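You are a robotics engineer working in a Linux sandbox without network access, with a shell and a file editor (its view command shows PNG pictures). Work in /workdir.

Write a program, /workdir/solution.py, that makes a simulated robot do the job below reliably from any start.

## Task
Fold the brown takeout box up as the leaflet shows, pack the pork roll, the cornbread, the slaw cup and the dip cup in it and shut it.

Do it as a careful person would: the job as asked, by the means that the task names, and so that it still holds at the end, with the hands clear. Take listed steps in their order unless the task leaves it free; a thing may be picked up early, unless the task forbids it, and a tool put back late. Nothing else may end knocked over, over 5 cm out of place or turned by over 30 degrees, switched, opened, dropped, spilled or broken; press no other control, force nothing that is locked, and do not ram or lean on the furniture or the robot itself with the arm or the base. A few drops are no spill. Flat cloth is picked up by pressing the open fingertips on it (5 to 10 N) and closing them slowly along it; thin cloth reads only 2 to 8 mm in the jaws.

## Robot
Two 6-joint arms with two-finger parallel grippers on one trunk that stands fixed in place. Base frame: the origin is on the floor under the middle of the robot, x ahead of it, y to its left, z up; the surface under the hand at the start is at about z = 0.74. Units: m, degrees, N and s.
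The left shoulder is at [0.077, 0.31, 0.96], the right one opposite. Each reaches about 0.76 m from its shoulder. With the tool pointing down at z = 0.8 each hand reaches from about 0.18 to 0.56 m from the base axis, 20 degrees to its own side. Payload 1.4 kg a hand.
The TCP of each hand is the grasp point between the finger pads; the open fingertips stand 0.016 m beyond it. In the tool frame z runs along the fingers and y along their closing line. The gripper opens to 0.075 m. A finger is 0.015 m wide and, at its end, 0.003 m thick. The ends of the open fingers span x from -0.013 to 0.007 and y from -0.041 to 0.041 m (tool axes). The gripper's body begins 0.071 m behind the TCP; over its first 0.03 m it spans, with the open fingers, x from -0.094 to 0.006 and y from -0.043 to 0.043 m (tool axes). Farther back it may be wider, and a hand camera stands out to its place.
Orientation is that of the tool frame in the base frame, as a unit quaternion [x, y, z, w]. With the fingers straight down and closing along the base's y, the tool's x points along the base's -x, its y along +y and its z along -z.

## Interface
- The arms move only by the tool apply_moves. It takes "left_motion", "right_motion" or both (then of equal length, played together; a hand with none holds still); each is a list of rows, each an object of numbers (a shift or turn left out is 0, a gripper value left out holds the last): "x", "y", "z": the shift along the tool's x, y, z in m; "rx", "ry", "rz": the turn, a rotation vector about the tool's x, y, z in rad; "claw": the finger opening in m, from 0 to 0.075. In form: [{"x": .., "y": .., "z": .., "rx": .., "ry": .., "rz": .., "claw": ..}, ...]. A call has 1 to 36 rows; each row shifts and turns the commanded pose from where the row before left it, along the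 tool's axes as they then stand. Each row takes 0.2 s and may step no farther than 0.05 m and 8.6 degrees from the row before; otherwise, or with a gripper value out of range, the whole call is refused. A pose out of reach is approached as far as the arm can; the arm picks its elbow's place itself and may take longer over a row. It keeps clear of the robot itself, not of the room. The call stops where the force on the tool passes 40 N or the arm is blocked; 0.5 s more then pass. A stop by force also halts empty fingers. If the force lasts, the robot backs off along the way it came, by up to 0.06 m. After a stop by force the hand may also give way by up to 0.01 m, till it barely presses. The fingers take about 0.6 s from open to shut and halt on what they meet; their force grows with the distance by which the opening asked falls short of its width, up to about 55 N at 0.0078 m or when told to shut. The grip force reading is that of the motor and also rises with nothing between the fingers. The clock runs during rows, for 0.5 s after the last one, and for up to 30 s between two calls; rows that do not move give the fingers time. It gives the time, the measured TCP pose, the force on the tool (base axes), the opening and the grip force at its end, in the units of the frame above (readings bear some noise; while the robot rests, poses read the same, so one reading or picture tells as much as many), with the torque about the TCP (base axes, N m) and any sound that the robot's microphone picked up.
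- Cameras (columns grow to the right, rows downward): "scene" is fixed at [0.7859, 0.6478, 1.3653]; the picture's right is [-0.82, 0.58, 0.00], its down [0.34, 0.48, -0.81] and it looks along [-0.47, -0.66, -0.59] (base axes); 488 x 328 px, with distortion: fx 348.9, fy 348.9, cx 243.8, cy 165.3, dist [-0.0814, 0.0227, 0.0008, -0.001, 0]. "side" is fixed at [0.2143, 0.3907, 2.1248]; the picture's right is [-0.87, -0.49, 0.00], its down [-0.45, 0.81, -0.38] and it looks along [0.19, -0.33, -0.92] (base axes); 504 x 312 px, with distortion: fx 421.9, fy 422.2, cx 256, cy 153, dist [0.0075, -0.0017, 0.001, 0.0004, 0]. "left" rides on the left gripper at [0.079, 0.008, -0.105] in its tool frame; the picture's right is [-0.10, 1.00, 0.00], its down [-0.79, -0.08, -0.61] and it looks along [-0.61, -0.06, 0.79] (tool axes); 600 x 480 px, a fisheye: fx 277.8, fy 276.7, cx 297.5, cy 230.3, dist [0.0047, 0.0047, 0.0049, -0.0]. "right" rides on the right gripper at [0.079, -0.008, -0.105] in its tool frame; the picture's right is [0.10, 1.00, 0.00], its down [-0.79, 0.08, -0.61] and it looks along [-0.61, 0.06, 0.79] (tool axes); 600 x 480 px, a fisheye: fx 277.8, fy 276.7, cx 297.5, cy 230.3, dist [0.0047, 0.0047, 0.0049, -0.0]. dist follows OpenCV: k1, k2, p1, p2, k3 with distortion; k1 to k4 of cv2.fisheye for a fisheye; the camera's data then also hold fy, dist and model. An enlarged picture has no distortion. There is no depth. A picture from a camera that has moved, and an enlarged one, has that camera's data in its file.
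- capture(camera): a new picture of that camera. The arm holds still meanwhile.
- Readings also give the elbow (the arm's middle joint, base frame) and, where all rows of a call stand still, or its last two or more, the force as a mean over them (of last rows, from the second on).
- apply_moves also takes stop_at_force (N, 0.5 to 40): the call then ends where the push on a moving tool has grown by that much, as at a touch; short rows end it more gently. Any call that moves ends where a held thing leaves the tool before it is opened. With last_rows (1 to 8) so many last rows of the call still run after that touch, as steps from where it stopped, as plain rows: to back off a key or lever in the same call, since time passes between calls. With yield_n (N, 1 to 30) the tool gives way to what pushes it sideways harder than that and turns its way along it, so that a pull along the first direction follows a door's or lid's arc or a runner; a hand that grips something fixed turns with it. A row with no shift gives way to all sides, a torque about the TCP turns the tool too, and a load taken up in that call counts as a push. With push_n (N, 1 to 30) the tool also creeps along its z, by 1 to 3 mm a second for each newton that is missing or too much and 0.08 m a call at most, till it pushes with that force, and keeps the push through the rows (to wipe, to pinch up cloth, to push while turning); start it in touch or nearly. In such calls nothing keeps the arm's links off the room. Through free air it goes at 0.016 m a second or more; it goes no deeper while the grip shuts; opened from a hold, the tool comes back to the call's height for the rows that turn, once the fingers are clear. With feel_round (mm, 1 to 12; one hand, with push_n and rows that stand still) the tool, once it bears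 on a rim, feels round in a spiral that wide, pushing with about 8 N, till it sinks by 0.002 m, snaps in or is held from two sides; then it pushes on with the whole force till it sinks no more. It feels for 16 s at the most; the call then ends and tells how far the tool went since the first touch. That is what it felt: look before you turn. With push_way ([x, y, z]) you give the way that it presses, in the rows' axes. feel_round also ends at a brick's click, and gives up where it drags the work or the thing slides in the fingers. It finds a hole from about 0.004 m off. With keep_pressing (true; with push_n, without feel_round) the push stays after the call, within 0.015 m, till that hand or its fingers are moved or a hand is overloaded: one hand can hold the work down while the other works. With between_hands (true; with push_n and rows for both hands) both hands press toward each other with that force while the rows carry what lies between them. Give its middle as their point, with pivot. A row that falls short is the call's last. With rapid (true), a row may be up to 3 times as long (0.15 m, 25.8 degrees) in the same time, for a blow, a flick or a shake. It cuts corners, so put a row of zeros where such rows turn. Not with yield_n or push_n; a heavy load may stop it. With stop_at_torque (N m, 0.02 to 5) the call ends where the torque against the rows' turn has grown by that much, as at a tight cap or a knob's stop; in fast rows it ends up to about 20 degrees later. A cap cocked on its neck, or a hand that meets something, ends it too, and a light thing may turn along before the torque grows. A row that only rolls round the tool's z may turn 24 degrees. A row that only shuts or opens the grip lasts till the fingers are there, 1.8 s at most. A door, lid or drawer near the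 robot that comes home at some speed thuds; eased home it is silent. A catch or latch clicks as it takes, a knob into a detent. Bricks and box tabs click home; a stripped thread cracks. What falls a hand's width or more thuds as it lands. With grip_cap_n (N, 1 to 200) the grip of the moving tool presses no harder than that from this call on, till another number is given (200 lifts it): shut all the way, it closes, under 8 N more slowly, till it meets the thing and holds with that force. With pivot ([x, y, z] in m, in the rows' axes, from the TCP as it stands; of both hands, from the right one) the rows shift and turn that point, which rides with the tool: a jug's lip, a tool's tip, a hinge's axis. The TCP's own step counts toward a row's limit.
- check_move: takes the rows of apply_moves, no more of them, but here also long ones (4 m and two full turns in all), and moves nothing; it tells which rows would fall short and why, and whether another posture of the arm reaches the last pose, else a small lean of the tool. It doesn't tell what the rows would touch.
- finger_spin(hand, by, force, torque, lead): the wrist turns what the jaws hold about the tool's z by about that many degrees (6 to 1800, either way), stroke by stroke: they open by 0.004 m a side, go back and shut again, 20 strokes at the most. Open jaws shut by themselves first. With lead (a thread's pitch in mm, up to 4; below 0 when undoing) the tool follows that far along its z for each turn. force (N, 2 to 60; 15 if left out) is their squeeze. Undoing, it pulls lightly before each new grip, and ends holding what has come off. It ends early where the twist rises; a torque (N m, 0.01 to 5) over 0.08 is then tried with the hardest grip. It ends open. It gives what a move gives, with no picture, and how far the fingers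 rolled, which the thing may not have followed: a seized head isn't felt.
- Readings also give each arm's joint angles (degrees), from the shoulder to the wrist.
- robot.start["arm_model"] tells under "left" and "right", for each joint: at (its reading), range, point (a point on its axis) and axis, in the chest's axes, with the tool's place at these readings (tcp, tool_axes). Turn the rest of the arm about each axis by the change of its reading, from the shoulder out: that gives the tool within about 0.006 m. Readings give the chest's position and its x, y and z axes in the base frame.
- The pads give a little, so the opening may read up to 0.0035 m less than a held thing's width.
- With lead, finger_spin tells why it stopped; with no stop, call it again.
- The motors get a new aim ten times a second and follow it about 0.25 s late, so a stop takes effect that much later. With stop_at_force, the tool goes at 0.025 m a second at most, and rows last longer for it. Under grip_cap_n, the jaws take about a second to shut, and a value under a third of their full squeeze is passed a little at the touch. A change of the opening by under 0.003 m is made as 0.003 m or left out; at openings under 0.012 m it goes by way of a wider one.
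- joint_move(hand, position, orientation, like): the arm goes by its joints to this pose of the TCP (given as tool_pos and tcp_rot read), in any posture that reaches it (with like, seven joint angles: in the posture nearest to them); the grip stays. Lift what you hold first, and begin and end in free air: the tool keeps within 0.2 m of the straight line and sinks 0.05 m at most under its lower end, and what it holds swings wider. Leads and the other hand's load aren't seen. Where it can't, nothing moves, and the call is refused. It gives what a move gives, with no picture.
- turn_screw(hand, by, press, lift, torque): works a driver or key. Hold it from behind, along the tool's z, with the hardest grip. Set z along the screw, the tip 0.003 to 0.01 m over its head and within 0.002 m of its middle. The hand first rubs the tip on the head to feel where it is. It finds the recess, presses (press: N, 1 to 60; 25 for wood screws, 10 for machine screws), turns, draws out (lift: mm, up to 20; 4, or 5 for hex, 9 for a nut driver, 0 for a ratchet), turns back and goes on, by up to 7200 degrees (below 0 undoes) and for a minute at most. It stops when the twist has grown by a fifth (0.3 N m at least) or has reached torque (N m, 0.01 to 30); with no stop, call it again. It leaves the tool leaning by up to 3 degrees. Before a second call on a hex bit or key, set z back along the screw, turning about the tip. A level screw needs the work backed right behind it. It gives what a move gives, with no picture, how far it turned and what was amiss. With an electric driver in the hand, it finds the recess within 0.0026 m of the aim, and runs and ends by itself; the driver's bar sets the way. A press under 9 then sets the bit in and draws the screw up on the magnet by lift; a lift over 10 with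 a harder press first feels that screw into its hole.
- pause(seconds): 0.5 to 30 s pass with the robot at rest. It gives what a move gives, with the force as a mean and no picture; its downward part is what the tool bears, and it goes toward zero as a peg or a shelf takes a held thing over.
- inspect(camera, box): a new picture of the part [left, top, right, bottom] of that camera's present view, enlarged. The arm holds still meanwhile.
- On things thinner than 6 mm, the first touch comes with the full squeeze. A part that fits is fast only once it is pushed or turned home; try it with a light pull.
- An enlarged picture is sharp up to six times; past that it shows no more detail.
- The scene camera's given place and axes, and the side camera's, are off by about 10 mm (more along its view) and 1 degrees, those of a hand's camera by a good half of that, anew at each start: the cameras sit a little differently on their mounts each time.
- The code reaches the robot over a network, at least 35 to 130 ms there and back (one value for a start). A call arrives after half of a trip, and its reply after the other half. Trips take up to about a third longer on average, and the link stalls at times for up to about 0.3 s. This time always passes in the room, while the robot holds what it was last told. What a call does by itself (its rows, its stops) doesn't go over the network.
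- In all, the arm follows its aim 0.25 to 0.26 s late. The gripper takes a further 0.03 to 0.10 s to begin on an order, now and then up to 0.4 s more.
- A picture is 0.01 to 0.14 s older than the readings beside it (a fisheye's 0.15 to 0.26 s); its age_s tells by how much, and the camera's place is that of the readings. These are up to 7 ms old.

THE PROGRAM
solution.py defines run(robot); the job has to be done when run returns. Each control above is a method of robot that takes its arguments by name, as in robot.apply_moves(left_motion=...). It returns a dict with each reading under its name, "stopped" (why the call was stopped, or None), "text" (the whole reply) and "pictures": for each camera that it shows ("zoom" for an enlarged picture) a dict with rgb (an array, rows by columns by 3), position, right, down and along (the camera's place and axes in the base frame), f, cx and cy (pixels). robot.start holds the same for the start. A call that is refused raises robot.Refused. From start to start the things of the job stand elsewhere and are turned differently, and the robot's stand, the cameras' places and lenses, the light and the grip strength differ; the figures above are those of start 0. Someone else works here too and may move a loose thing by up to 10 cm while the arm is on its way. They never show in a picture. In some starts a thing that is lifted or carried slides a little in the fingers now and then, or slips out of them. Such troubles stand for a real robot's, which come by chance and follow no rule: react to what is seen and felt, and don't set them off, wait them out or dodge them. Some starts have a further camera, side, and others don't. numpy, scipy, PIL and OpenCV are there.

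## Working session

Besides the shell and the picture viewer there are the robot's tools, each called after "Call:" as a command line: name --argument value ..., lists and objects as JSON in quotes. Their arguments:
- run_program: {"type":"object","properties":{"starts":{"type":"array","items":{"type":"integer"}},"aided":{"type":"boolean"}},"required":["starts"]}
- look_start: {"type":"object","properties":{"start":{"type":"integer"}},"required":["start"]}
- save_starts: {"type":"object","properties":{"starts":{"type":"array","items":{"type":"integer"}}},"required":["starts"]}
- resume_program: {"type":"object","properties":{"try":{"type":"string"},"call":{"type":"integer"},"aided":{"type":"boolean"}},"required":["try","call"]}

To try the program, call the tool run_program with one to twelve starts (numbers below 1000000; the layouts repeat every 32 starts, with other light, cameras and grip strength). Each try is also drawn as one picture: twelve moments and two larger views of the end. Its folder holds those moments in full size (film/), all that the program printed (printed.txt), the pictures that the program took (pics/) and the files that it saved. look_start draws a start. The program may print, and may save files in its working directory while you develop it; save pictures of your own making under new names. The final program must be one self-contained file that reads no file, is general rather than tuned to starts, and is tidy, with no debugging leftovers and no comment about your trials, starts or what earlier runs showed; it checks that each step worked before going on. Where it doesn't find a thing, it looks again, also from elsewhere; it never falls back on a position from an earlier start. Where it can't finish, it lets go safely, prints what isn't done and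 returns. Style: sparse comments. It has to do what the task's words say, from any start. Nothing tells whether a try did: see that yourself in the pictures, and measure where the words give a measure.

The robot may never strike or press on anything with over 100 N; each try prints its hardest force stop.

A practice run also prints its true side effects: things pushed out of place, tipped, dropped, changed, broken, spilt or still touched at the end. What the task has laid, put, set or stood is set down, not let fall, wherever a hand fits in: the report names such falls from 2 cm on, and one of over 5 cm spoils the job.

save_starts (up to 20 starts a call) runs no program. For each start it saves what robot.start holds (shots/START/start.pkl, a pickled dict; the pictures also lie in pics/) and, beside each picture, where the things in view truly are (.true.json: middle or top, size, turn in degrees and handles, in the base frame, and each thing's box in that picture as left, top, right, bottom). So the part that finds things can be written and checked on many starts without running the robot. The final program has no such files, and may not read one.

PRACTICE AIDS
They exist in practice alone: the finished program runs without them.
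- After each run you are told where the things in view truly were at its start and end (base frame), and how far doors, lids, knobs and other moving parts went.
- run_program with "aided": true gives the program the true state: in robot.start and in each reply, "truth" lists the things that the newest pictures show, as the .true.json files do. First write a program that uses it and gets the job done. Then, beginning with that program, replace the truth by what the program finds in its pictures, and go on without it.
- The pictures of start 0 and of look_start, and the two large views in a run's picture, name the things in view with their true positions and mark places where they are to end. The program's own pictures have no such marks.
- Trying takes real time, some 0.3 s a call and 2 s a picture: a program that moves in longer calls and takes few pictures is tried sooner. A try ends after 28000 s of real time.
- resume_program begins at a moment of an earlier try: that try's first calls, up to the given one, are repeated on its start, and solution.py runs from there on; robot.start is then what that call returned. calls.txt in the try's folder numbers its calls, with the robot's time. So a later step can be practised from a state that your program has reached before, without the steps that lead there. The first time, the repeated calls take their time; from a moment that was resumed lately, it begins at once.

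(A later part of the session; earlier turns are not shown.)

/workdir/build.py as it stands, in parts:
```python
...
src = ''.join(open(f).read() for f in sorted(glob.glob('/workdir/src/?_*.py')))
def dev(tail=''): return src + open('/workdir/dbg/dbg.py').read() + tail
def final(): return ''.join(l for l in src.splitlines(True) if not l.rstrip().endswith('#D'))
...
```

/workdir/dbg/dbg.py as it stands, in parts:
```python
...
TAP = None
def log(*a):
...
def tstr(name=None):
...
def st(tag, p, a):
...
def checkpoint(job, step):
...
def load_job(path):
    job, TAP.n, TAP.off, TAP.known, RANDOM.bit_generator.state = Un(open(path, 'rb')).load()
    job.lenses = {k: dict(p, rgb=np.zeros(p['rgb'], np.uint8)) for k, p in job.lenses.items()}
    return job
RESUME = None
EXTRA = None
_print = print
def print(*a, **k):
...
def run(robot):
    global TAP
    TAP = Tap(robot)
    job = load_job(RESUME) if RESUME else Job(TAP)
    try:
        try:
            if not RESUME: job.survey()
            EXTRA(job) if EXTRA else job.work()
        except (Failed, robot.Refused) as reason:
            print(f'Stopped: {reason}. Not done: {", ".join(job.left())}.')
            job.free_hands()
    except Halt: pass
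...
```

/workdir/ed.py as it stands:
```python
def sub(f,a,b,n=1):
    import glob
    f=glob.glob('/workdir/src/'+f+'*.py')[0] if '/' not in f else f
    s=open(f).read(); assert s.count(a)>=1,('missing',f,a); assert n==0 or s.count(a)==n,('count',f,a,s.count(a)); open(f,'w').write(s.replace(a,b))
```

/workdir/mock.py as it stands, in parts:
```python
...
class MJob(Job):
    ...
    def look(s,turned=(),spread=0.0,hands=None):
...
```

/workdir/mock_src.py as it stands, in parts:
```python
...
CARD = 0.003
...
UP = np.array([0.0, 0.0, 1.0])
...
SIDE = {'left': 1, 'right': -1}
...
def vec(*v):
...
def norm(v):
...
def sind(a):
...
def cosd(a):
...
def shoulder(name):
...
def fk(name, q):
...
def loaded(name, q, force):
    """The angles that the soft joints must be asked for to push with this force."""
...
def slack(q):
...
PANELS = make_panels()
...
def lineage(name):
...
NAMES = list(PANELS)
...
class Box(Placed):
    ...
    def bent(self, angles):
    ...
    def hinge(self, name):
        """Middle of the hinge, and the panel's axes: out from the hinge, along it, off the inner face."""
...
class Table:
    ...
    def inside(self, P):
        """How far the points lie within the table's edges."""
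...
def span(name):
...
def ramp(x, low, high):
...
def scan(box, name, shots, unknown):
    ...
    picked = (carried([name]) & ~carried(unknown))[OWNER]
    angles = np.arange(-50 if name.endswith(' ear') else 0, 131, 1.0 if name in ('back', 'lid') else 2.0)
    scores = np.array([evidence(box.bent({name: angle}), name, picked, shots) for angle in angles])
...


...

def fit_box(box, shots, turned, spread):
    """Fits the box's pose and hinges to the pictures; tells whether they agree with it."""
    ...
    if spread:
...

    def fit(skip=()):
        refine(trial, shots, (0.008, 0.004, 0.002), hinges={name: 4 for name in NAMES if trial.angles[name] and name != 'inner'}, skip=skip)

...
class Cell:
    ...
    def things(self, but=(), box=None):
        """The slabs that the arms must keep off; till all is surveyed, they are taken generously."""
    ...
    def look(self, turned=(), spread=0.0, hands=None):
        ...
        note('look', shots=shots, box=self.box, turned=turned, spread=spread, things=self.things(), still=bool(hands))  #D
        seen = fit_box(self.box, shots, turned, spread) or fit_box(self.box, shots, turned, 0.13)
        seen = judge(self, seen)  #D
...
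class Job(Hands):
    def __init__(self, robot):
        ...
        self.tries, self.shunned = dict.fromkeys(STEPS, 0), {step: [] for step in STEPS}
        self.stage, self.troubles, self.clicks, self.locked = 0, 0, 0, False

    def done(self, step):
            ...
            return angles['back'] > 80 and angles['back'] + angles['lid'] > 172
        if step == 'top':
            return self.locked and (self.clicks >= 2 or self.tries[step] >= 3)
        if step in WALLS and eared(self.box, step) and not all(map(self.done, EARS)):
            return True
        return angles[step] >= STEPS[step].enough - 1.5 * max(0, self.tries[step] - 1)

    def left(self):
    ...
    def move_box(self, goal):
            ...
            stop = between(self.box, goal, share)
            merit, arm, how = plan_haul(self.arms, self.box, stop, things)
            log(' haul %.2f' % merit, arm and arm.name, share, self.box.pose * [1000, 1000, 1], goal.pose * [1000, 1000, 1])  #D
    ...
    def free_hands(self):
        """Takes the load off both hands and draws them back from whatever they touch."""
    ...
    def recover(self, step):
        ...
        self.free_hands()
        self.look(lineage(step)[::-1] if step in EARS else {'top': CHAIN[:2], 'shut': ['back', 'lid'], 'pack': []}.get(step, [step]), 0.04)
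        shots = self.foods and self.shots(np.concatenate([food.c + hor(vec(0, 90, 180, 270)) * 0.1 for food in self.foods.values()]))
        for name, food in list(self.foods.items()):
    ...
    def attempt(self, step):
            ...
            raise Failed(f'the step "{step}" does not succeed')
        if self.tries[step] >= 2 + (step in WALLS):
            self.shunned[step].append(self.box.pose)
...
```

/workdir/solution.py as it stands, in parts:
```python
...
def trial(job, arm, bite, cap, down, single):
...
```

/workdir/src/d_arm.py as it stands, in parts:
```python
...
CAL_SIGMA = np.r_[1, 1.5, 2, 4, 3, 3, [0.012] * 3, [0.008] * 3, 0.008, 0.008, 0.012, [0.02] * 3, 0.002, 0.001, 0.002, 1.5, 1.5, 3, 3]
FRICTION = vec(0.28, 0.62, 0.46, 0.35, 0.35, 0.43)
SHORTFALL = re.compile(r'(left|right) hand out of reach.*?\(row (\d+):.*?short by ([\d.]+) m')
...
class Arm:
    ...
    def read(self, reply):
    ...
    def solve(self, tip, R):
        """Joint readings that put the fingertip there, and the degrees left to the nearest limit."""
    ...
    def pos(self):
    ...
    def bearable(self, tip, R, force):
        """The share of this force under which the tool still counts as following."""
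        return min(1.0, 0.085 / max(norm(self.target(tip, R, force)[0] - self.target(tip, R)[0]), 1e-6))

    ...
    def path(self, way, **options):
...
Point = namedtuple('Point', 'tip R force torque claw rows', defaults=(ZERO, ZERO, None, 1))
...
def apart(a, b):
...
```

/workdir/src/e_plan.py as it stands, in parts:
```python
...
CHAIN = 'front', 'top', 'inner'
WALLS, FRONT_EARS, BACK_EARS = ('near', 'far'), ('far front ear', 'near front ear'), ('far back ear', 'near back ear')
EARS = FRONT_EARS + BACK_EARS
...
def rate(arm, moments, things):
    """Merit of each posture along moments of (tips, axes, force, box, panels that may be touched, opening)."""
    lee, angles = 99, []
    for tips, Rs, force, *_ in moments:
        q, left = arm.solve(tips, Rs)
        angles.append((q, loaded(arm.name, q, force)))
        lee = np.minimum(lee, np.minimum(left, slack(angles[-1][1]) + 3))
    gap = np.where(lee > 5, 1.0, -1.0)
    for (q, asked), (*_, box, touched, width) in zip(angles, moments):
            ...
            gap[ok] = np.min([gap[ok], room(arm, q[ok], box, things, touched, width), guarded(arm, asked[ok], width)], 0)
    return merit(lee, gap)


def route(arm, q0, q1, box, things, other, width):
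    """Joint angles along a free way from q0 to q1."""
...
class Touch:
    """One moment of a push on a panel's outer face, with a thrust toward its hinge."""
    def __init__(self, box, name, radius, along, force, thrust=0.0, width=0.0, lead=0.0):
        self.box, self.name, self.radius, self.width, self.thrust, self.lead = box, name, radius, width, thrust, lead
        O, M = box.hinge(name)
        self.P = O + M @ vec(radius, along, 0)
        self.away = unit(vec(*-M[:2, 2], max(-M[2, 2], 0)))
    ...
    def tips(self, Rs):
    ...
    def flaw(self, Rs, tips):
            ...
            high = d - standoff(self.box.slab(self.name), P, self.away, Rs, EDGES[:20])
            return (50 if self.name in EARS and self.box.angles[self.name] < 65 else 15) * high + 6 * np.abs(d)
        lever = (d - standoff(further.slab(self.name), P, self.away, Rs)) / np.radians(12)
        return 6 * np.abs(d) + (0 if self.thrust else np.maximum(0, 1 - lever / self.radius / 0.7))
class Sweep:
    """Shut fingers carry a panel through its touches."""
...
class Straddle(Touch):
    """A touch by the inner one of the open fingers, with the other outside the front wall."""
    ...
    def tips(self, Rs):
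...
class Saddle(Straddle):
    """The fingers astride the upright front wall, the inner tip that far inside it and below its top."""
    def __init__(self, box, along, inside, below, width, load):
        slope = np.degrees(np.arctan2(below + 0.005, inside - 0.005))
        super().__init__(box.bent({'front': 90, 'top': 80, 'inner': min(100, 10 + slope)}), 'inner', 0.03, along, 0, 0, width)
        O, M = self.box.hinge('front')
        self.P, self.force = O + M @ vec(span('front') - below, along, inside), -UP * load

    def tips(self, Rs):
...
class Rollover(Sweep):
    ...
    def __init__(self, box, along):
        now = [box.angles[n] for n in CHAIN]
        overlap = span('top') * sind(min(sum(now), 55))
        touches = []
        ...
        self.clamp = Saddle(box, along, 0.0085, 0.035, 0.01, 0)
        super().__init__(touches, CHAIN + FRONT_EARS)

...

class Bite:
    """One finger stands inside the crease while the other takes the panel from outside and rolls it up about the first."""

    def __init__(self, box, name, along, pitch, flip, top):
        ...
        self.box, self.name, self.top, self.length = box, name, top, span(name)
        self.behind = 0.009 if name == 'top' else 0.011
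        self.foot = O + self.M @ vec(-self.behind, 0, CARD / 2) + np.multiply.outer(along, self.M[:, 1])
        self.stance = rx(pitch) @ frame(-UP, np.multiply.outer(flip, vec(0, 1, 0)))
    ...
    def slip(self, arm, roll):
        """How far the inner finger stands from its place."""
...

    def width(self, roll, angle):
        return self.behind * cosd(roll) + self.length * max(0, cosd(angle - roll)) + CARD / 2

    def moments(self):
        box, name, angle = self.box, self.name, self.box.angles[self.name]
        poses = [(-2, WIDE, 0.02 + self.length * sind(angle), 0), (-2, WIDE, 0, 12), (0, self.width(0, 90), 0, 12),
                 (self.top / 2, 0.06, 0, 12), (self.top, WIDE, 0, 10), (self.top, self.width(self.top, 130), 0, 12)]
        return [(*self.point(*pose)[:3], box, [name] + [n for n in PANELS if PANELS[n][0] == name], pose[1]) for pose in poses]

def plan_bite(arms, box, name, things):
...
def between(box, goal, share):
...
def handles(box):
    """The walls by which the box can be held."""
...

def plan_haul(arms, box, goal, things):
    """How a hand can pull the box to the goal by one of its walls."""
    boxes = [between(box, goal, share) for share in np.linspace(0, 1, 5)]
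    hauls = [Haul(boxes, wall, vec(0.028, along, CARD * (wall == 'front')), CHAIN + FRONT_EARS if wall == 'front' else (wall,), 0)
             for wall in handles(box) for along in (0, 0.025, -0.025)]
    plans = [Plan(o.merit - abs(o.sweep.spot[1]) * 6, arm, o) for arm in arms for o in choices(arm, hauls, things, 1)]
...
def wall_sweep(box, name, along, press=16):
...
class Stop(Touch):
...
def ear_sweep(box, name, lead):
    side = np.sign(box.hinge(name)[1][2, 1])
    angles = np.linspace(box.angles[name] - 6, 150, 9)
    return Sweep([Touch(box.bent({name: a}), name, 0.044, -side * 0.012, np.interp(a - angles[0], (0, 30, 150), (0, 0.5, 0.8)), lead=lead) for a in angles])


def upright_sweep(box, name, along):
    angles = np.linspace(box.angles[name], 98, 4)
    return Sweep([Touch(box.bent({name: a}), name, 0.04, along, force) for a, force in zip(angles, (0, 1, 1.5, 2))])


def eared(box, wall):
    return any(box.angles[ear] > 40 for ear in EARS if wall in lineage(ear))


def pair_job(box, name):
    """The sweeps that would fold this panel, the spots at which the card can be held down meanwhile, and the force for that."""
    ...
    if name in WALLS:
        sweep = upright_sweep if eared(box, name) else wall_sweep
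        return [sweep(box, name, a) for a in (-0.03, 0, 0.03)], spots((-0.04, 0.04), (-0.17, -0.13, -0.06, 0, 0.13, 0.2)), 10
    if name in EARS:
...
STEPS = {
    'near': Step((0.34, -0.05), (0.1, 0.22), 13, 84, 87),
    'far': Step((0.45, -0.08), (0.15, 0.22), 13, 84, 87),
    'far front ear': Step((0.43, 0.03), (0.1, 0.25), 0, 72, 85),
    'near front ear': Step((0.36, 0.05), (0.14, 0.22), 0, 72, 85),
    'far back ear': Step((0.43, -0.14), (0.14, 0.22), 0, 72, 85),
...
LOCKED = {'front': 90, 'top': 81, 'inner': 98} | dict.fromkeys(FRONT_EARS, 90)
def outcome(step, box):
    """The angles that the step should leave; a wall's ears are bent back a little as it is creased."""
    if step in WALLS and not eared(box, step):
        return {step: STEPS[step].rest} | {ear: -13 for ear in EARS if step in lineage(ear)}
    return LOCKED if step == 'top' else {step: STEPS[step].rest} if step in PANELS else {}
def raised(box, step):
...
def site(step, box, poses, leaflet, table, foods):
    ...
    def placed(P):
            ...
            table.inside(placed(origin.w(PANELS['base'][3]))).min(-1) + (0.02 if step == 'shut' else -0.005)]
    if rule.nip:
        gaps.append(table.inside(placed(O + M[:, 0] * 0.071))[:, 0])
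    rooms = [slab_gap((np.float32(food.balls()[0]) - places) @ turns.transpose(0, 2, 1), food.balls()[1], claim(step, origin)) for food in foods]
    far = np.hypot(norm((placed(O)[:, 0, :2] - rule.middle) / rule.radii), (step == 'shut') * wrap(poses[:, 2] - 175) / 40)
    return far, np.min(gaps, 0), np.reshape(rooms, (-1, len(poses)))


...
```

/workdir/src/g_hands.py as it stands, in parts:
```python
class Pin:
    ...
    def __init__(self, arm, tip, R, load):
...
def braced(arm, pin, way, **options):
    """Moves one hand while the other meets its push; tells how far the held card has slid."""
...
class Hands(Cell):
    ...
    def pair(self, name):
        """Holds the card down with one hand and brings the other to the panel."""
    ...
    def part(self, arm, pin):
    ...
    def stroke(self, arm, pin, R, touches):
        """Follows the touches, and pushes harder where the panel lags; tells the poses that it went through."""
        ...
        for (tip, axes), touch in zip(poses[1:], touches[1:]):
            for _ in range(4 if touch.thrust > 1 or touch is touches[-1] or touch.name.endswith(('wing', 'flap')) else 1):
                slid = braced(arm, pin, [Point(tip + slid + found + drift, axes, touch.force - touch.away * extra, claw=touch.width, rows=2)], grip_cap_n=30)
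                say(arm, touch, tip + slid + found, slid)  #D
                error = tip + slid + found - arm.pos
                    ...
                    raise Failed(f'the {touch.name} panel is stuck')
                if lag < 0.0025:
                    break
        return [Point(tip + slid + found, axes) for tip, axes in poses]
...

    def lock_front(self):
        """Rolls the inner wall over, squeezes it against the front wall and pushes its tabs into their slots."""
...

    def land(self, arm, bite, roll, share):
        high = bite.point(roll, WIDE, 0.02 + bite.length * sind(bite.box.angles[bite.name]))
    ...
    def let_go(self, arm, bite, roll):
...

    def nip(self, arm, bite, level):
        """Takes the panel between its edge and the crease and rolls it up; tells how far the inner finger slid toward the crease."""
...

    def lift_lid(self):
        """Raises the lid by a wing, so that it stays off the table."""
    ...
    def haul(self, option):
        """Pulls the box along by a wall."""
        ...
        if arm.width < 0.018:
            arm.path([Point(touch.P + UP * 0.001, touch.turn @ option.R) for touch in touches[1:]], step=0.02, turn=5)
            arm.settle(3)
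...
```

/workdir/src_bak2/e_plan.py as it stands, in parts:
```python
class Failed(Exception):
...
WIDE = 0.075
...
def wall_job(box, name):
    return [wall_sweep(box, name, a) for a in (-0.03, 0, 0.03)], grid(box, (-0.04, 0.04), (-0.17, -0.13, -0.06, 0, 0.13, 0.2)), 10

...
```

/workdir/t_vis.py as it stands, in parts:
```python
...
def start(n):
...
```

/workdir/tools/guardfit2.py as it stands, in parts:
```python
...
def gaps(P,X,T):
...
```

```bash
cd /workdir && cp -r src src_091 && cat > /tmp/e1.py <<'EOF'
from ed import sub
# ---- rate: loads that the soft arm can't bring
sub('e', '''    lee, angles = 99, []
    for tips, Rs, force, *_ in moments:
        q, left = arm.solve(tips, Rs)
        angles.append((q, loaded(arm.name, q, force)))
        lee = np.minimum(lee, np.minimum(left, slack(angles[-1][1]) + 3))
''', '''    lee, share, angles = 99, 1, []
    for tips, Rs, force, *_ in moments:
        q, left = arm.solve(tips, Rs)
        asked = loaded(arm.name, q, force)
        if norm(force) > 8:
            borne = LAG / np.maximum(LAG, norm(fk(arm.name, asked)[0] - fk(arm.name, q)[0]))
            asked, share = q + (asked - q) * borne[:, None], np.minimum(share, borne)
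        angles.append((q, asked))
        lee = np.minimum(lee, np.minimum(left, slack(asked) + 3))
''')
sub('e', '''    return merit(lee, gap)


def route''', '''    return merit(lee, gap) + share - 1


def route''')
sub('d', "FRICTION = vec(", "LAG = 0.085\nFRICTION = vec(")
sub('d', "return min(1.0, 0.085 / max(", "return min(1.0, LAG / max(")
# ---- touches
sub('e', '''        self.box, self.name, self.radius, self.width, self.thrust, self.lead = box, name, radius, width, thrust, lead
''', '''        self.box, self.name, self.radius, self.width, self.thrust, self.lead = box, name, radius, width, thrust, lead
        self.rounds = 4 if thrust > 1 or name.endswith(('wing', 'flap')) else 1
''')
sub('e', '''            return (50 if self.name in EARS and self.box.angles[self.name] < 65 else 15) * high + 6 * np.abs(d)
''', '''            return 15 * high + 6 * np.abs(d) + 0.3 * ramp(high, 0, 0.002) * (self.name in EARS and self.box.angles[self.name] < 55)
''')
sub('e', '''        slope = np.degrees(np.arctan2(below + 0.005, inside - 0.005))
        super().__init__(box.bent({'front': 90, 'top': 80, 'inner': min(100, 10 + slope)}), 'inner', 0.03, along, 0, 0, width)
        O, M = self.box.hinge('front')
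        self.P, self.force = O + M @ vec(span('front') - below, along, inside), -UP * load
''', '''        angle = np.degrees(np.arctan2(inside, -below))
        super().__init__(box.bent({'front': 90, 'top': min(angle, 90), 'inner': max(angle - 90, 0)}), 'inner', 0.03, along, 0, 0, width)
        O, M = self.box.hinge('front')
        self.P, self.rounds = O + M @ vec(span('front') - below, along, inside), 4
        self.away = M @ vec(sind(min(angle, 80)), 0, -cosd(min(angle, 80))) if angle < 120 else UP
        self.force = -self.away * load
''')
old = open('src/e_plan.py').read()
a = old.index("        now = [box.angles[n] for n in CHAIN]\n        overlap")
b = old.index("        super().__init__(touches, CHAIN + FRONT_EARS)")
sub('e', old[a:b], '''        def touch(state, radius, force, thrust, width, lead):
            return Straddle(box.bent(dict(zip(CHAIN, state))), 'inner', radius / 1000, along, force, thrust, width / 1000, lead)

        now = vec(*(box.angles[name] for name in CHAIN))
        sinking = (18, -13, 45, 9), (21, -7, 42, 10), (23, 0, 38, 11), (27, 8, 38, 11), (30, 21, 37, 9), (28, 33, 34, 6)
        if now[1:].sum() > 60:
            fronts = np.linspace(now[0], 88, 5)
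            touches = [touch(np.r_[front, now[1:] + k * 2], 16, k * 1.5, -k * 0.4, 42 * (k > 1), 0) for k, front in enumerate(fronts)]
            sinking = [stop for stop in sinking[:-1] if np.degrees(np.arctan2(stop[0], -stop[1])) > now[1:].sum() + 5] + [sinking[-1]]
        else:
            states = [now] + [np.maximum((front, 27, 4), now) for front in (8, 22, 38, 55, 72, 90) if front > now[0]] * bool(now[0] < 40)
            overlap = span('top') * sind(min(sum(now), 55))
            touches = [touch(state, 1000 * (span('inner') - overlap / sind(min(sum(state), 55))), 1.5 * (k > 0), 0.8, 0, 35) for k, state in enumerate(states)]
            again = ((55, 22, 2), 28, 0, 0, 30), ((45, 22, 2), 14, 0, 0, 30), ((62, 24, 3), 14, 1, 0, 25), ((78, 26, 4), 14, 2, 30, 15), ((90, 35, 5), 15, 4, 50, 5)
            touches = touches * bool(now[0] < 40) + [touch(np.maximum(state, now - [2, 0, 0]), radius, force, 0, width, lead) for state, radius, force, width, lead in again]
        touches += [Saddle(box, along, inside / 1000, below / 1000, width / 1000, load) for inside, below, width, load in sinking]
        self.clamp = Saddle(box, along, 0.0085, 0.03, 0.01, 0)
''')
# ---- bite
sub('e', "        self.behind = 0.009 if name == 'top' else 0.011\n", "        self.behind = min(0.018, WIDE - 0.008 - self.length)\n")
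sub('e', '''        poses = [(-2, WIDE, 0.02 + self.length * sind(angle), 0), (-2, WIDE, 0, 12), (0, self.width(0, 90), 0, 12),
                 (self.top / 2, 0.06, 0, 12), (self.top, WIDE, 0, 10), (self.top, self.width(self.top, 130), 0, 12)]
''', '''        poses = [(-2, WIDE, 0.02 + self.length * sind(angle), 0), (-2, WIDE, 0, 12), (0, self.behind + CARD, 0, 0),
                 (self.top / 3, 0.065, 0, NIP, NIP * 0.3), (self.top, WIDE, 0, 8), (self.top, 0.055, 0, NIP * 0.8, NIP * 0.2)]
''')
sub('e', '''    def width(self, roll, angle):
        return self.behind * cosd(roll) + self.length * max(0, cosd(angle - roll)) + CARD / 2

''', '')
sub('e', "class Bite:\n", "NIP = 25\n\n\nclass Bite:\n")
sub('e', "(0, self.behind + CARD, 0, 0),", "(0, 0.055, 0, 12),")
# ---- hauls
sub('e', '''def plan_haul(arms, box, goal, things):
    """How a hand can pull the box to the goal by one of its walls."""
    boxes = [between(box, goal, share) for share in np.linspace(0, 1, 5)]
''', '''def plan_haul(arms, boxes, walls, things):
    """How a hand can take the box through these states by one of the walls."""
''')
sub('e', "for wall in handles(box) for along", "for wall in walls for along")
sub('h', "plan_haul(self.arms, self.box, stop, things)", "plan_haul(self.arms, [between(self.box, stop, k / 4) for k in range(5)], handles(self.box), things)")
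# ---- ears
sub('e', '''    side = np.sign(box.hinge(name)[1][2, 1])
    angles = np.linspace(box.angles[name] - 6, 150, 9)
    return Sweep([Touch(box.bent({name: a}), name, 0.044, -side * 0.012, np.interp(a - angles[0], (0, 30, 150), (0, 0.5, 0.8)), lead=lead) for a in angles])


def upright_sweep(box, name, along):
    angles = np.linspace(box.angles[name], 98, 4)
    return Sweep([Touch(box.bent({name: a}), name, 0.04, along, force) for a, force in zip(angles, (0, 1, 1.5, 2))])
''', '''    """The push is low on the ear and slides upward, so that it doesn't tip the wall in and jam the ear on the floor."""
    side, wall = np.sign(box.hinge(name)[1][2, 1]), PANELS[name][0]
    angles = np.linspace(box.angles[name] - 6, 150, 9)
    return Sweep([Touch(box.bent({name: a, wall: max(box.angles[wall], 89 * (k > 1))}), name, 0.046, side * np.interp(a, (10, 70), (-0.017, -0.009)),
                        np.interp(k, (0, 2, 8), (0, 0.5, 0.8)), lead=lead) for k, a in enumerate(angles)])
''')
sub('e', '''        sweep = upright_sweep if eared(box, name) else wall_sweep
        return [sweep(box, name, a) for a''', '''        return [wall_sweep(box, name, a) for a''')
sub('e', '''def eared(box, wall):
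    return any(box.angles[ear] > 40 for ear in EARS if wall in lineage(ear))


''', '')
sub('e', "    if step in WALLS and not eared(box, step):\n", "    if step in WALLS:\n")
sub('e', "(0.1, 0.22), 13, 84, 87)", "(0.1, 0.22), 15, 82, 85)")
sub('e', "(0.15, 0.22), 13, 84, 87)", "(0.15, 0.22), 15, 82, 85)")
# ---- site
sub('e', '''    if rule.nip:
        gaps.append(table.inside(placed(O + M[:, 0] * 0.071))[:, 0])
''', '''    gaps.append(norm(placed(rim)[..., :2]).min(-1) - 0.09)
    if rule.nip:
        gaps.append(table.inside(placed(O + M[:, 0] * 0.071))[:, 0])
''')
sub('e', '''    return far, np.min(gaps, 0), np.reshape(rooms, (-1, len(poses)))
''', '''    if rule.nip:
        far = np.maximum(far, np.min([norm((placed(O)[:, 0] - shoulder(name))[:, :2]) for name in SIDE], 0) * 4 - 0.85)
    return far, np.min(gaps, 0), np.reshape(rooms, (-1, len(poses)))
''')

# ---- hands
sub('g', '''            for _ in range(4 if touch.thrust > 1 or touch is touches[-1] or touch.name.endswith(('wing', 'flap')) else 1):
                slid = braced(arm, pin, [Point(tip + slid + found + drift, axes, touch.force - touch.away * extra, claw=touch.width, rows=2)], grip_cap_n=30)
''', '''            for _ in range(4 if touch is touches[-1] else touch.rounds):
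                force = touch.force - touch.away * extra
                point = Point(tip + slid + found + drift, axes, force * arm.bearable(tip, axes, force), claw=touch.width, rows=2)
                slid = braced(arm, pin, [point], grip_cap_n=30)
''')
sub('g', '''                if lag < 0.0025:
''', '''                if -0.008 < lag < 0.0025:
''')
old = open('src/g_hands.py').read()
a = old.index("    def lock_front(self):")
b = old.index("    def land(self")
sub('g', old[a:b], '''    def straighten(self, wall):
        """Stands a wall right up, so that its ear lies low enough for the inner wall to pass over it."""
        merit, _, option = plan_haul(self.arms, [self.box.bent({wall: a}) for a in (self.box.angles[wall], 90, 98)], [wall], self.things())
        if merit > 0.3:
            self.haul(option)
            self.box.angles[wall] = 87
            self.look([wall])

    def lock_front(self):
        """Rolls the inner wall over, squeezes it against the front wall and pushes its tabs into their slots."""
        for wall in [wall for wall in WALLS if self.box.angles[wall] < 86]:
            self.straighten(wall)
        checkpoint(self, 'top')  #D
        arm, pin, option = self.pair('top')
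        sweep, R, before = option.sweep, option.R, arm.clicks
        tip = self.stroke(arm, pin, R, sweep.touches)[-1].tip + sweep.clamp.tips(R) - sweep.touches[-1].tips(R)
        widths = 0.027, 0.021, 0.015, 0.009, 0.0
        for pushes in ((18, 15), (18, 8)), ((24, 22), (22, 12), (16, 5)), ((24, 17), (20, 9)):
            for width in widths:
                braced(arm, pin, [Point(tip, R, claw=width, rows=3)], grip_cap_n=40)
                log('   clamp', arm.width * 1000, arm.squeeze, (arm.pos - tip) @ self.box.R * 1000, tstr(CHAIN))  #D
            if not 0.005 < arm.width < 0.016:
                break
            for force, cap in pushes:
                arm.path([Point(arm.pos, R, -UP * force * arm.bearable(tip, R, -UP * force), claw=0, rows=8)], grip_cap_n=cap)
                log('   push', force, cap, '%.2f' % arm.bearable(tip, R, -UP * force), arm.width * 1000, arm.squeeze, (arm.pos - tip) @ self.box.R * 1000, arm.clicks, tstr())  #D
            tip = np.r_[arm.pos[:2], tip[2]]
            arm.path([Point(arm.pos, R, -UP * 2, rows=2)])
            if arm.clicks >= before + 2:
                break
            arm.path([Point(arm.pos, R, claw=0.015, rows=3), Point(tip, R, rows=2)], grip_cap_n=200)
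            widths = 0.0,
        self.box.angles.update(LOCKED)
        arm.path([Point(arm.pos, R, claw=0.045, rows=5), Point(tip + UP * 0.06, R)], grip_cap_n=200)
        self.part(arm, pin)
        self.see_front()
        return arm.clicks - before

    def see_front(self, spread=0.0):
        """Looks at the front wall and its inner wall, whose two creases can't be told apart."""
        angles = self.box.angles
        bend = angles['top'] + angles['inner']
        angles.update(top=min(bend, 30), inner=max(0, bend - 30))
        self.look(['front', 'inner' if bend > 30 or angles['front'] > 20 else 'top'], spread)
        bend = angles['top'] + angles['inner']
        angles.update(LOCKED if angles['front'] > 80 else {'top': min(bend, 20 + bend / 5), 'inner': max(0, 0.8 * bend - 20)})

''')
old = open('src/g_hands.py').read()
a = old.index("    def nip(self, arm, bite, level):")
b = old.index("    def lift_lid(self)")
sub('g', old[a:b], '''    def nip(self, arm, bite):
        """Takes the panel between its edge and the crease and rolls it up. The hand bears inward to spare the inner finger's hold."""
        angle = bite.box.angles[bite.name]
        roll, share, reach = min(2, angle / 8 * (angle > 7) - 2), 0.2 * (angle < 7), bite.length * cosd(angle)
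        self.land(arm, bite, roll, 2 * share)
        st('press', bite, arm)  #D
        arm.path([bite.point(roll, reach + bite.behind - 0.001, 0, 12, 1, share, claw=reach + 0.002, rows=5)], grip_cap_n=5)
        st('close', bite, arm)  #D
        bite.foot = bite.foot + 0.7 * bite.slip(arm, roll)
        down = NIP * arm.bearable(*bite.point(bite.top / 3, arm.width)[:2], -UP * NIP)
        inward, edge = 0.3 * down, 0.62 * down + 1.5
        inward, edge = VARY(down, inward, edge)  #D
        arm.path([bite.point(roll, arm.width, 0, down, inward, share, rows=2), bite.point(roll, arm.width, 0, down, inward, share, claw=reach - 0.002, rows=2)],
                 grip_cap_n=edge - inward / 2)
        st('load', bite, arm)  #D
        for k, roll in enumerate(np.linspace(5, bite.top, 7)):
            width, cap = arm.width, max(3, edge - roll / 15 - (inward * cosd(roll) + down * sind(roll)) / 2)
            arm.path([bite.point(roll, width - roll / 40000, 0, down, inward, 0, 0.2, claw=reach - 0.0055 + 0.0035 * (k % 2), rows=2)], grip_cap_n=cap)
            st('r%d' % roll, bite, arm)  #D
            if arm.width < width - 0.005:
                break
        self.let_go(arm, bite, roll)

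    def lift(self, name):
        """Nips a flat panel till it stands high enough for a finger to get under it."""
        arms = self.arms
        for attempt in range(7):
            if raised(self.box, name) >= STEPS[name].nip * min(1, 1.3 - 0.07 * attempt):
                return
            merit, arm, bite = plan_bite(arms, self.box, name, self.things())
            if merit < 0.15:
                break
            log(' nip %.2f' % merit, name, arm.name, 'top', bite.top, bite.stance[:, 2], bite.stance[:, 0])  #D
            self.nip(arm, bite)
            self.box.angles[name], arms = max(self.box.angles[name], 10), [arm]
            self.look([name], hands=arms)
        raise Failed(f'the {name} panel stays flat')

''')
sub('g', "arm.path([Point(touch.P + UP * 0.001, touch.turn @ option.R) for touch in touches[1:]], step=0.02, turn=5)", "arm.path([Point(touch.P, touch.turn @ option.R, -UP * 0.5) for touch in touches[1:]], step=0.02, turn=5)")
# ---- looks
sub('c', "np.arange(-50 if name.endswith(' ear') else 0, 131, 1.0", "np.arange(-50 if name.endswith(' ear') else 0, 161 if name == 'inner' else 131, 1.0")
sub('c', "def fit_box(box, shots, turned, spread):", "def fit_box(box, shots, turned, spread, loose):")
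sub('c', "hinges={name: 4 for name in NAMES if trial.angles[name] and name != 'inner'}", "hinges={name: 4 for name in loose if trial.angles[name] and (name != 'inner' or name in turned)}")
sub('f', "seen = fit_box(self.box, shots, turned, spread) or fit_box(self.box, shots, turned, 0.13)", "seen = any(fit_box(self.box, shots, turned, within, turned if hands else NAMES) for within in (spread, 0.13))")
# ---- job
sub('h', '''        if step in WALLS and eared(self.box, step) and not all(map(self.done, EARS)):
            return True
        return angles[step] >= STEPS[step].enough - 1.5 * max(0, self.tries[step] - 1)
''', '''        if step in WALLS:
            self.peak[step] = max(self.peak[step], angles[step]) * (angles[step] > 65)
        return self.peak.get(step, angles[step]) >= STEPS[step].enough - 1.5 * max(0, self.tries[step] - 1)
''')
sub('h', "        self.stage, self.troubles,", "        self.peak = dict.fromkeys(WALLS, 0)\n        self.stage, self.troubles,")
sub('h', '''        self.look(lineage(step)[::-1] if step in EARS else {'top': CHAIN[:2], 'shut': ['back', 'lid'], 'pack': []}.get(step, [step]), 0.04)
''', '''        if step == 'top':
            self.see_front(0.04)
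        else:
            self.look(lineage(step)[::-1] if step in EARS else {'shut': ['back', 'lid'], 'pack': []}.get(step, [step]), 0.04)
''')
sub('h', "        if self.tries[step] >= 2 + (step in WALLS):", "        if self.tries[step] >= 2:")
sub('/workdir/dbg/dbg.py', "RESUME = None\n", "RESUME = None\nVARY = lambda down, inward, edge: (inward, edge)\n")
sub('/workdir/dbg/dbg.py', "    job.lenses = {k: dict(p, rgb=np.zeros(", "    job.__dict__.setdefault('peak', dict.fromkeys(WALLS, 85))\n    job.lenses = {k: dict(p, rgb=np.zeros(")
sub('/workdir/dbg/dbg.py', "    job = load_job(RESUME) if RESUME else Job(TAP)\n", "    global RESUME\n    if isinstance(RESUME, dict): RESUME = next((p for t, p in RESUME.items() if abs(t - robot.start['t']) < 1.01), None)\n    job = load_job(RESUME) if RESUME else Job(TAP)\n")
EOF
PYTHONPATH=. python3 /tmp/e1.py && python3 lint.py; cat mock.py | head -70; grep -n "def span" -A4 src/*.py
```

```text
unused ['name', 'rim_of', 'sides_of']
unused methods []
unused attrs {'squeeze'}
import sys, os, pickle, time
os.environ['OMP_NUM_THREADS']='1'; os.environ['OPENBLAS_NUM_THREADS']='1'
sys.path.insert(0,'/workdir')
import build
exec(compile(build.dev(),'/workdir/mock_src.py','exec')); open('/workdir/mock_src.py','w').write(build.dev())
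LAY=pickle.load(open('/workdir/layouts.pkl','rb'))
def table_of(l):
    yaw=azimuth(l['outs'][0]); t=Table(yaw,np.full(4,9.0))
    for o,r in zip(l['outs'],l['reach']): t.reaches[np.argmax(t.outs@o)]=r
    k=np.argmin(np.abs(wrap(yaw+np.arange(0,360,90)-l['box'][2])))
    return Table(yaw+90*k,np.roll(t.reaches,-k))
class Mock:
    class Refused(Exception): pass
    def __init__(s,n):
        s.start=pickle.load(open(f'/workdir/shots/{n if n!=31 else 63}/start.pkl','rb')); s.t=0; s.job=None; s.hold=None; s.rows=0
    def reply(s):
        r={'stopped':None,'text':'','t':s.t}
        fr=sys._getframe(); names=[]
        while fr: names.append(fr.f_code.co_name); fr=fr.f_back
        for a in s.job.arms:
            p,R=fk(a.name,a.joints(*a.goal)); w=a.claw; sq=0
            if a.claw==0 and 'carry' in names and 'hover' not in names: w=0.048
            if a.claw<0.01 and ('haul' in names or 'lock_front' in names) and 'travel' not in names and 'pair' not in names: w=0.01
            if 'nip' in names: sq=10
            r|={a.name+'_tool_pos':p-R@TIP,a.name+'_tcp_rot':Rot.from_matrix(R).as_quat(),a.name+'_gripper_width':w,a.name+'_finger_force':sq,a.name+'_joint angles':[0]*7}
        if 'lock_front' in names and s.cap==8: r['text']='left heard: click, click'
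        return r
    def apply_moves(s,left_motion=None,right_motion=None,grip_cap_n=None):
        s.cap=grip_cap_n
        for m in (left_motion,right_motion):
            for r in m or []:
                assert norm(vec(r['x'],r['y'],r['z']))<=0.05 and np.degrees(norm(vec(r['rx'],r['ry'],r['rz'])))<=8.6 and 0<=r.get('claw',0)<=0.075,r
        n=len(left_motion or right_motion); assert 1<=n<=36
        s.t+=0.2*n+0.65; s.rows+=n; return s.reply()
    def pause(s,seconds): s.t+=seconds; return s.reply()
class MJob(Job):
    def setup(s,l):
        s.box=Box(*l['box']); s.leaflet=Leaflet(*l['leaflet']); s.table=table_of(l); s.foods={k:Food(k,*v) for k,v in l['foods'].items()}; s.watch(); s.events=[]
    def shot(s,*a,**k): return None
    def look(s,turned=(),spread=0.0,hands=None):
        if not hands: s.watch()
        else: s.box.angles[turned[0]]+=6
    def glance(s,arm): pass
    def spot(s,name,shots,near,spread,floor=TABLE): return s.foods[name]
    def drag(s,arm,spot,stance,goal):
        s.events.append('D%.0f'%(norm(goal.c-s.box.c)*1000)); super().drag(arm,spot,stance,goal)
    def haul(s,o): c=s.box.c; super().haul(o); s.events.append('H%.0f'%(norm(c-s.box.c)*1000))
    def shelve(s,name,claimed): s.events.append('S:'+name[:4]); super().shelve(name,claimed)
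    def do(s,step): super().do(step); s.events.append(abbr(step))
    def recover(s,step): s.events.append('!'+abbr(step).upper()); super().recover(step)
def play_layout(n):
    global TAP,LOG,NOTES
    os.makedirs(f'/tmp/mock/{n}',exist_ok=True); os.chdir(f'/tmp/mock/{n}'); os.system('rm -f ck_*'); LOG=NOTES=None
    m=Mock(n); TAP=Tap(m); job=m.job=MJob(TAP); c=time.process_time(); res='ok'
    job.setup(LAY[n])
    try: job.work()
    except Failed as e: res='FAILED '+str(e)
    _print(n,res,'t %.0f calls %d cpu %.0f'%(m.t,TAP.n,time.process_time()-c),' '.join(job.events),flush=True)
    return job
if __name__=='__main__':
    for n in sys.argv[1:]:
        try: play_layout(int(n))
        except Exception: _print(n,traceback.format_exc())
src/b_model.py:267:def span(name):
src/b_model.py-268-    _, hinge, out, outline = PANELS[name]
src/b_model.py-269-    return ((outline - hinge) @ out).max() + (span('inner') if name == 'top' else 0)
src/b_model.py-270-
src/b_model.py-271-
```

```bash
cd /workdir && (timeout 500 python3 mock.py 17 1 10 > /tmp/m1.txt 2>&1 &) ; timeout 500 python3 mock.py 5 3 7 ; sleep 5; cat /tmp/m1.txt
```

```text
5 ok t 810 calls 514 cpu 88 D22 near far H82 ffe H102 nfe fbe H57 nbe S:corn S:dip  H171 H0 H0 top pack fw H165 nw flap H45 back shut
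3 ok t 858 calls 547 cpu 93 S:dip  D87 near H89 far H20 ffe nfe fbe H122 nbe S:corn H140 H0 H0 top H161 S:slaw pack fw H160 nw flap H141 back H20 shut
Trouble at the step "near back ear": there is no room for the pork roll
Trouble at the step "near back ear": there is no room for the pork roll
Trouble at the step "near back ear": there is no room for the pork roll
Trouble at the step "near back ear": there is no room for the pork roll
Trouble at the step "near back ear": there is no room for the pork roll
Trouble at the step "near back ear": there is no room for the pork roll
Trouble at the step "near back ear": there is no room for the pork roll
Trouble at the step "near back ear": there is no room for the pork roll
Trouble at the step "near back ear": there is no room for the pork roll
Trouble at the step "near back ear": there is no room for the pork roll
Trouble at the step "near back ear": there is no room for the pork roll
Trouble at the step "near back ear": there is no room for the pork roll
Trouble at the step "near back ear": there is no room for the pork roll
Trouble at the step "near back ear": there is no room for the pork roll
Trouble at the step "near back ear": there is no room for the pork roll
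Trouble at the step "near back ear": there is no room for the pork roll
7 FAILED the step "near back ear" does not succeed t 315 calls 190 cpu 117 S:slaw D64 near H45 far S:dip  H80 ffe nfe fbe S:pork !NBE S:pork !NBE S:pork !NBE S:pork !NBE S:pork !NBE S:pork !NBE S:pork !NBE S:pork !NBE S:pork !NBE S:pork !NBE S:pork !NBE S:pork !NBE S:pork !NBE S:pork !NBE S:pork !NBE S:pork !NBE
17 ok t 818 calls 525 cpu 92 near H51 far H0 ffe H20 nfe fbe H63 nbe S:pork S:corn H134 H0 H0 top pack H161 fw H45 nw flap H45 back shut
1 ok t 865 calls 545 cpu 99 S:dip  D147 near H56 far S:pork H28 ffe nfe fbe S:slaw H100 nbe S:pork H140 H0 H0 top pack H255 fw nw flap H141 back H0 shut
```

```bash
cd /workdir && cat > x_nip4.txt <<'EOF'
RESUME = {647: '/workdir/runs/088_start17/ck_489.pkl'}
TRIES = 3
TROUBLES = 3
def EXTRA(job):
    global VARY
    if RESUME:
        job.tries['top'] = 0
        job.attempt('top')
        checkpoint(job, 'top')
        return
    k = int(abs(job.box.c[0] * 7000 + job.box.c[1] * 3000)) % 2
    for rnd in range(2):
        for name in ('far', 'near wing', 'top', 'far wing', 'near', 'flap'):
            if TAP.t > 240: return
            if job.box.angles[name] > 13: continue
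            O, M = job.box.bent({name: 0}).hinge(name)
            if min(job.table.inside(O + M[:, 0] * 0.071), job.table.inside(O - M[:, 0] * 0.03)) < 0: continue
            merit, arm, bite = plan_bite(job.arms, job.box, name, job.things())
            if merit < 0.25: continue
            k += 1; v = 'HI'[k % 2]
            def VARY(down, inward, edge):
                log('  down %.0f' % down)
                return inward, edge + 3.5 * (v == 'I')
            log(' nip %.2f' % merit, name, arm.name, 'level %.1f' % (k % 2), 'top', bite.top, bite.stance[:, 2], bite.stance[:, 0], v)
            before = job.box.angles[name]
            try:
                job.nip(arm, bite)
            except Failed as e:
                log('FAILED', e); job.free_hands()
            job.box.angles[name] = max(job.box.angles[name], 10)
            job.look([name], hands=[arm])
            if name in TAP.now: job.box.angles[name] = TAP.now[name]
            log('RES', v, name, '%.0f %.0f' % (before, job.box.angles[name]))
EOF
./build.py dev "$(cat x_nip4.txt)"; cat nip3.py; ls runs | tail -3
```

```text
2826 lines
import re,glob,sys
for d in sorted(glob.glob('runs/%s_start*'%sys.argv[1])):
    out=''
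    for l in open(d+'/log.txt').read().split('\n'):
        m=re.match(r' nip (\S+) (.+?) (left|right) level (\S+) top (\d+) \[(.*?)\] \[(.*?)\] ?(.*)',l)
        if m: name=m[2]; key={'far wing':'fw','near wing':'nw'}.get(name,name); out='%s %s %s %s p%s%s'%(d[14:],m[8],key,m[3][0],m[6].split()[1],'+-'[float(m[7].split()[1])<0])
        if l.startswith(' down') and len(l)<12: out+=' N'+l.split()[1]
        g=re.match(r' \d+ (\w+) A \((\S+) (\S+)\) B \((\S+) (\S+)\) phi (\S+) w (\S+) sq (\S+)',l)
        if g and g[1]!='press':
            a=re.search(r' %s=(-?\d+)'%key,l); b=re.search(r' inner=(-?\d+)',l)
            out+=' %.0f:%.0f/%.0f=%s'%(float(g[6]),float(g[7]),float(g[8]),(int(a[1])+(int(b[1]) if b else 0)) if a else '?')
        if l.startswith('FAILED'): out+=' F:'+l[35:90]
        if l.startswith('RES'): print(out,'=>',*l.split()[-2:])
091_start21
091_start7
091_start9
```

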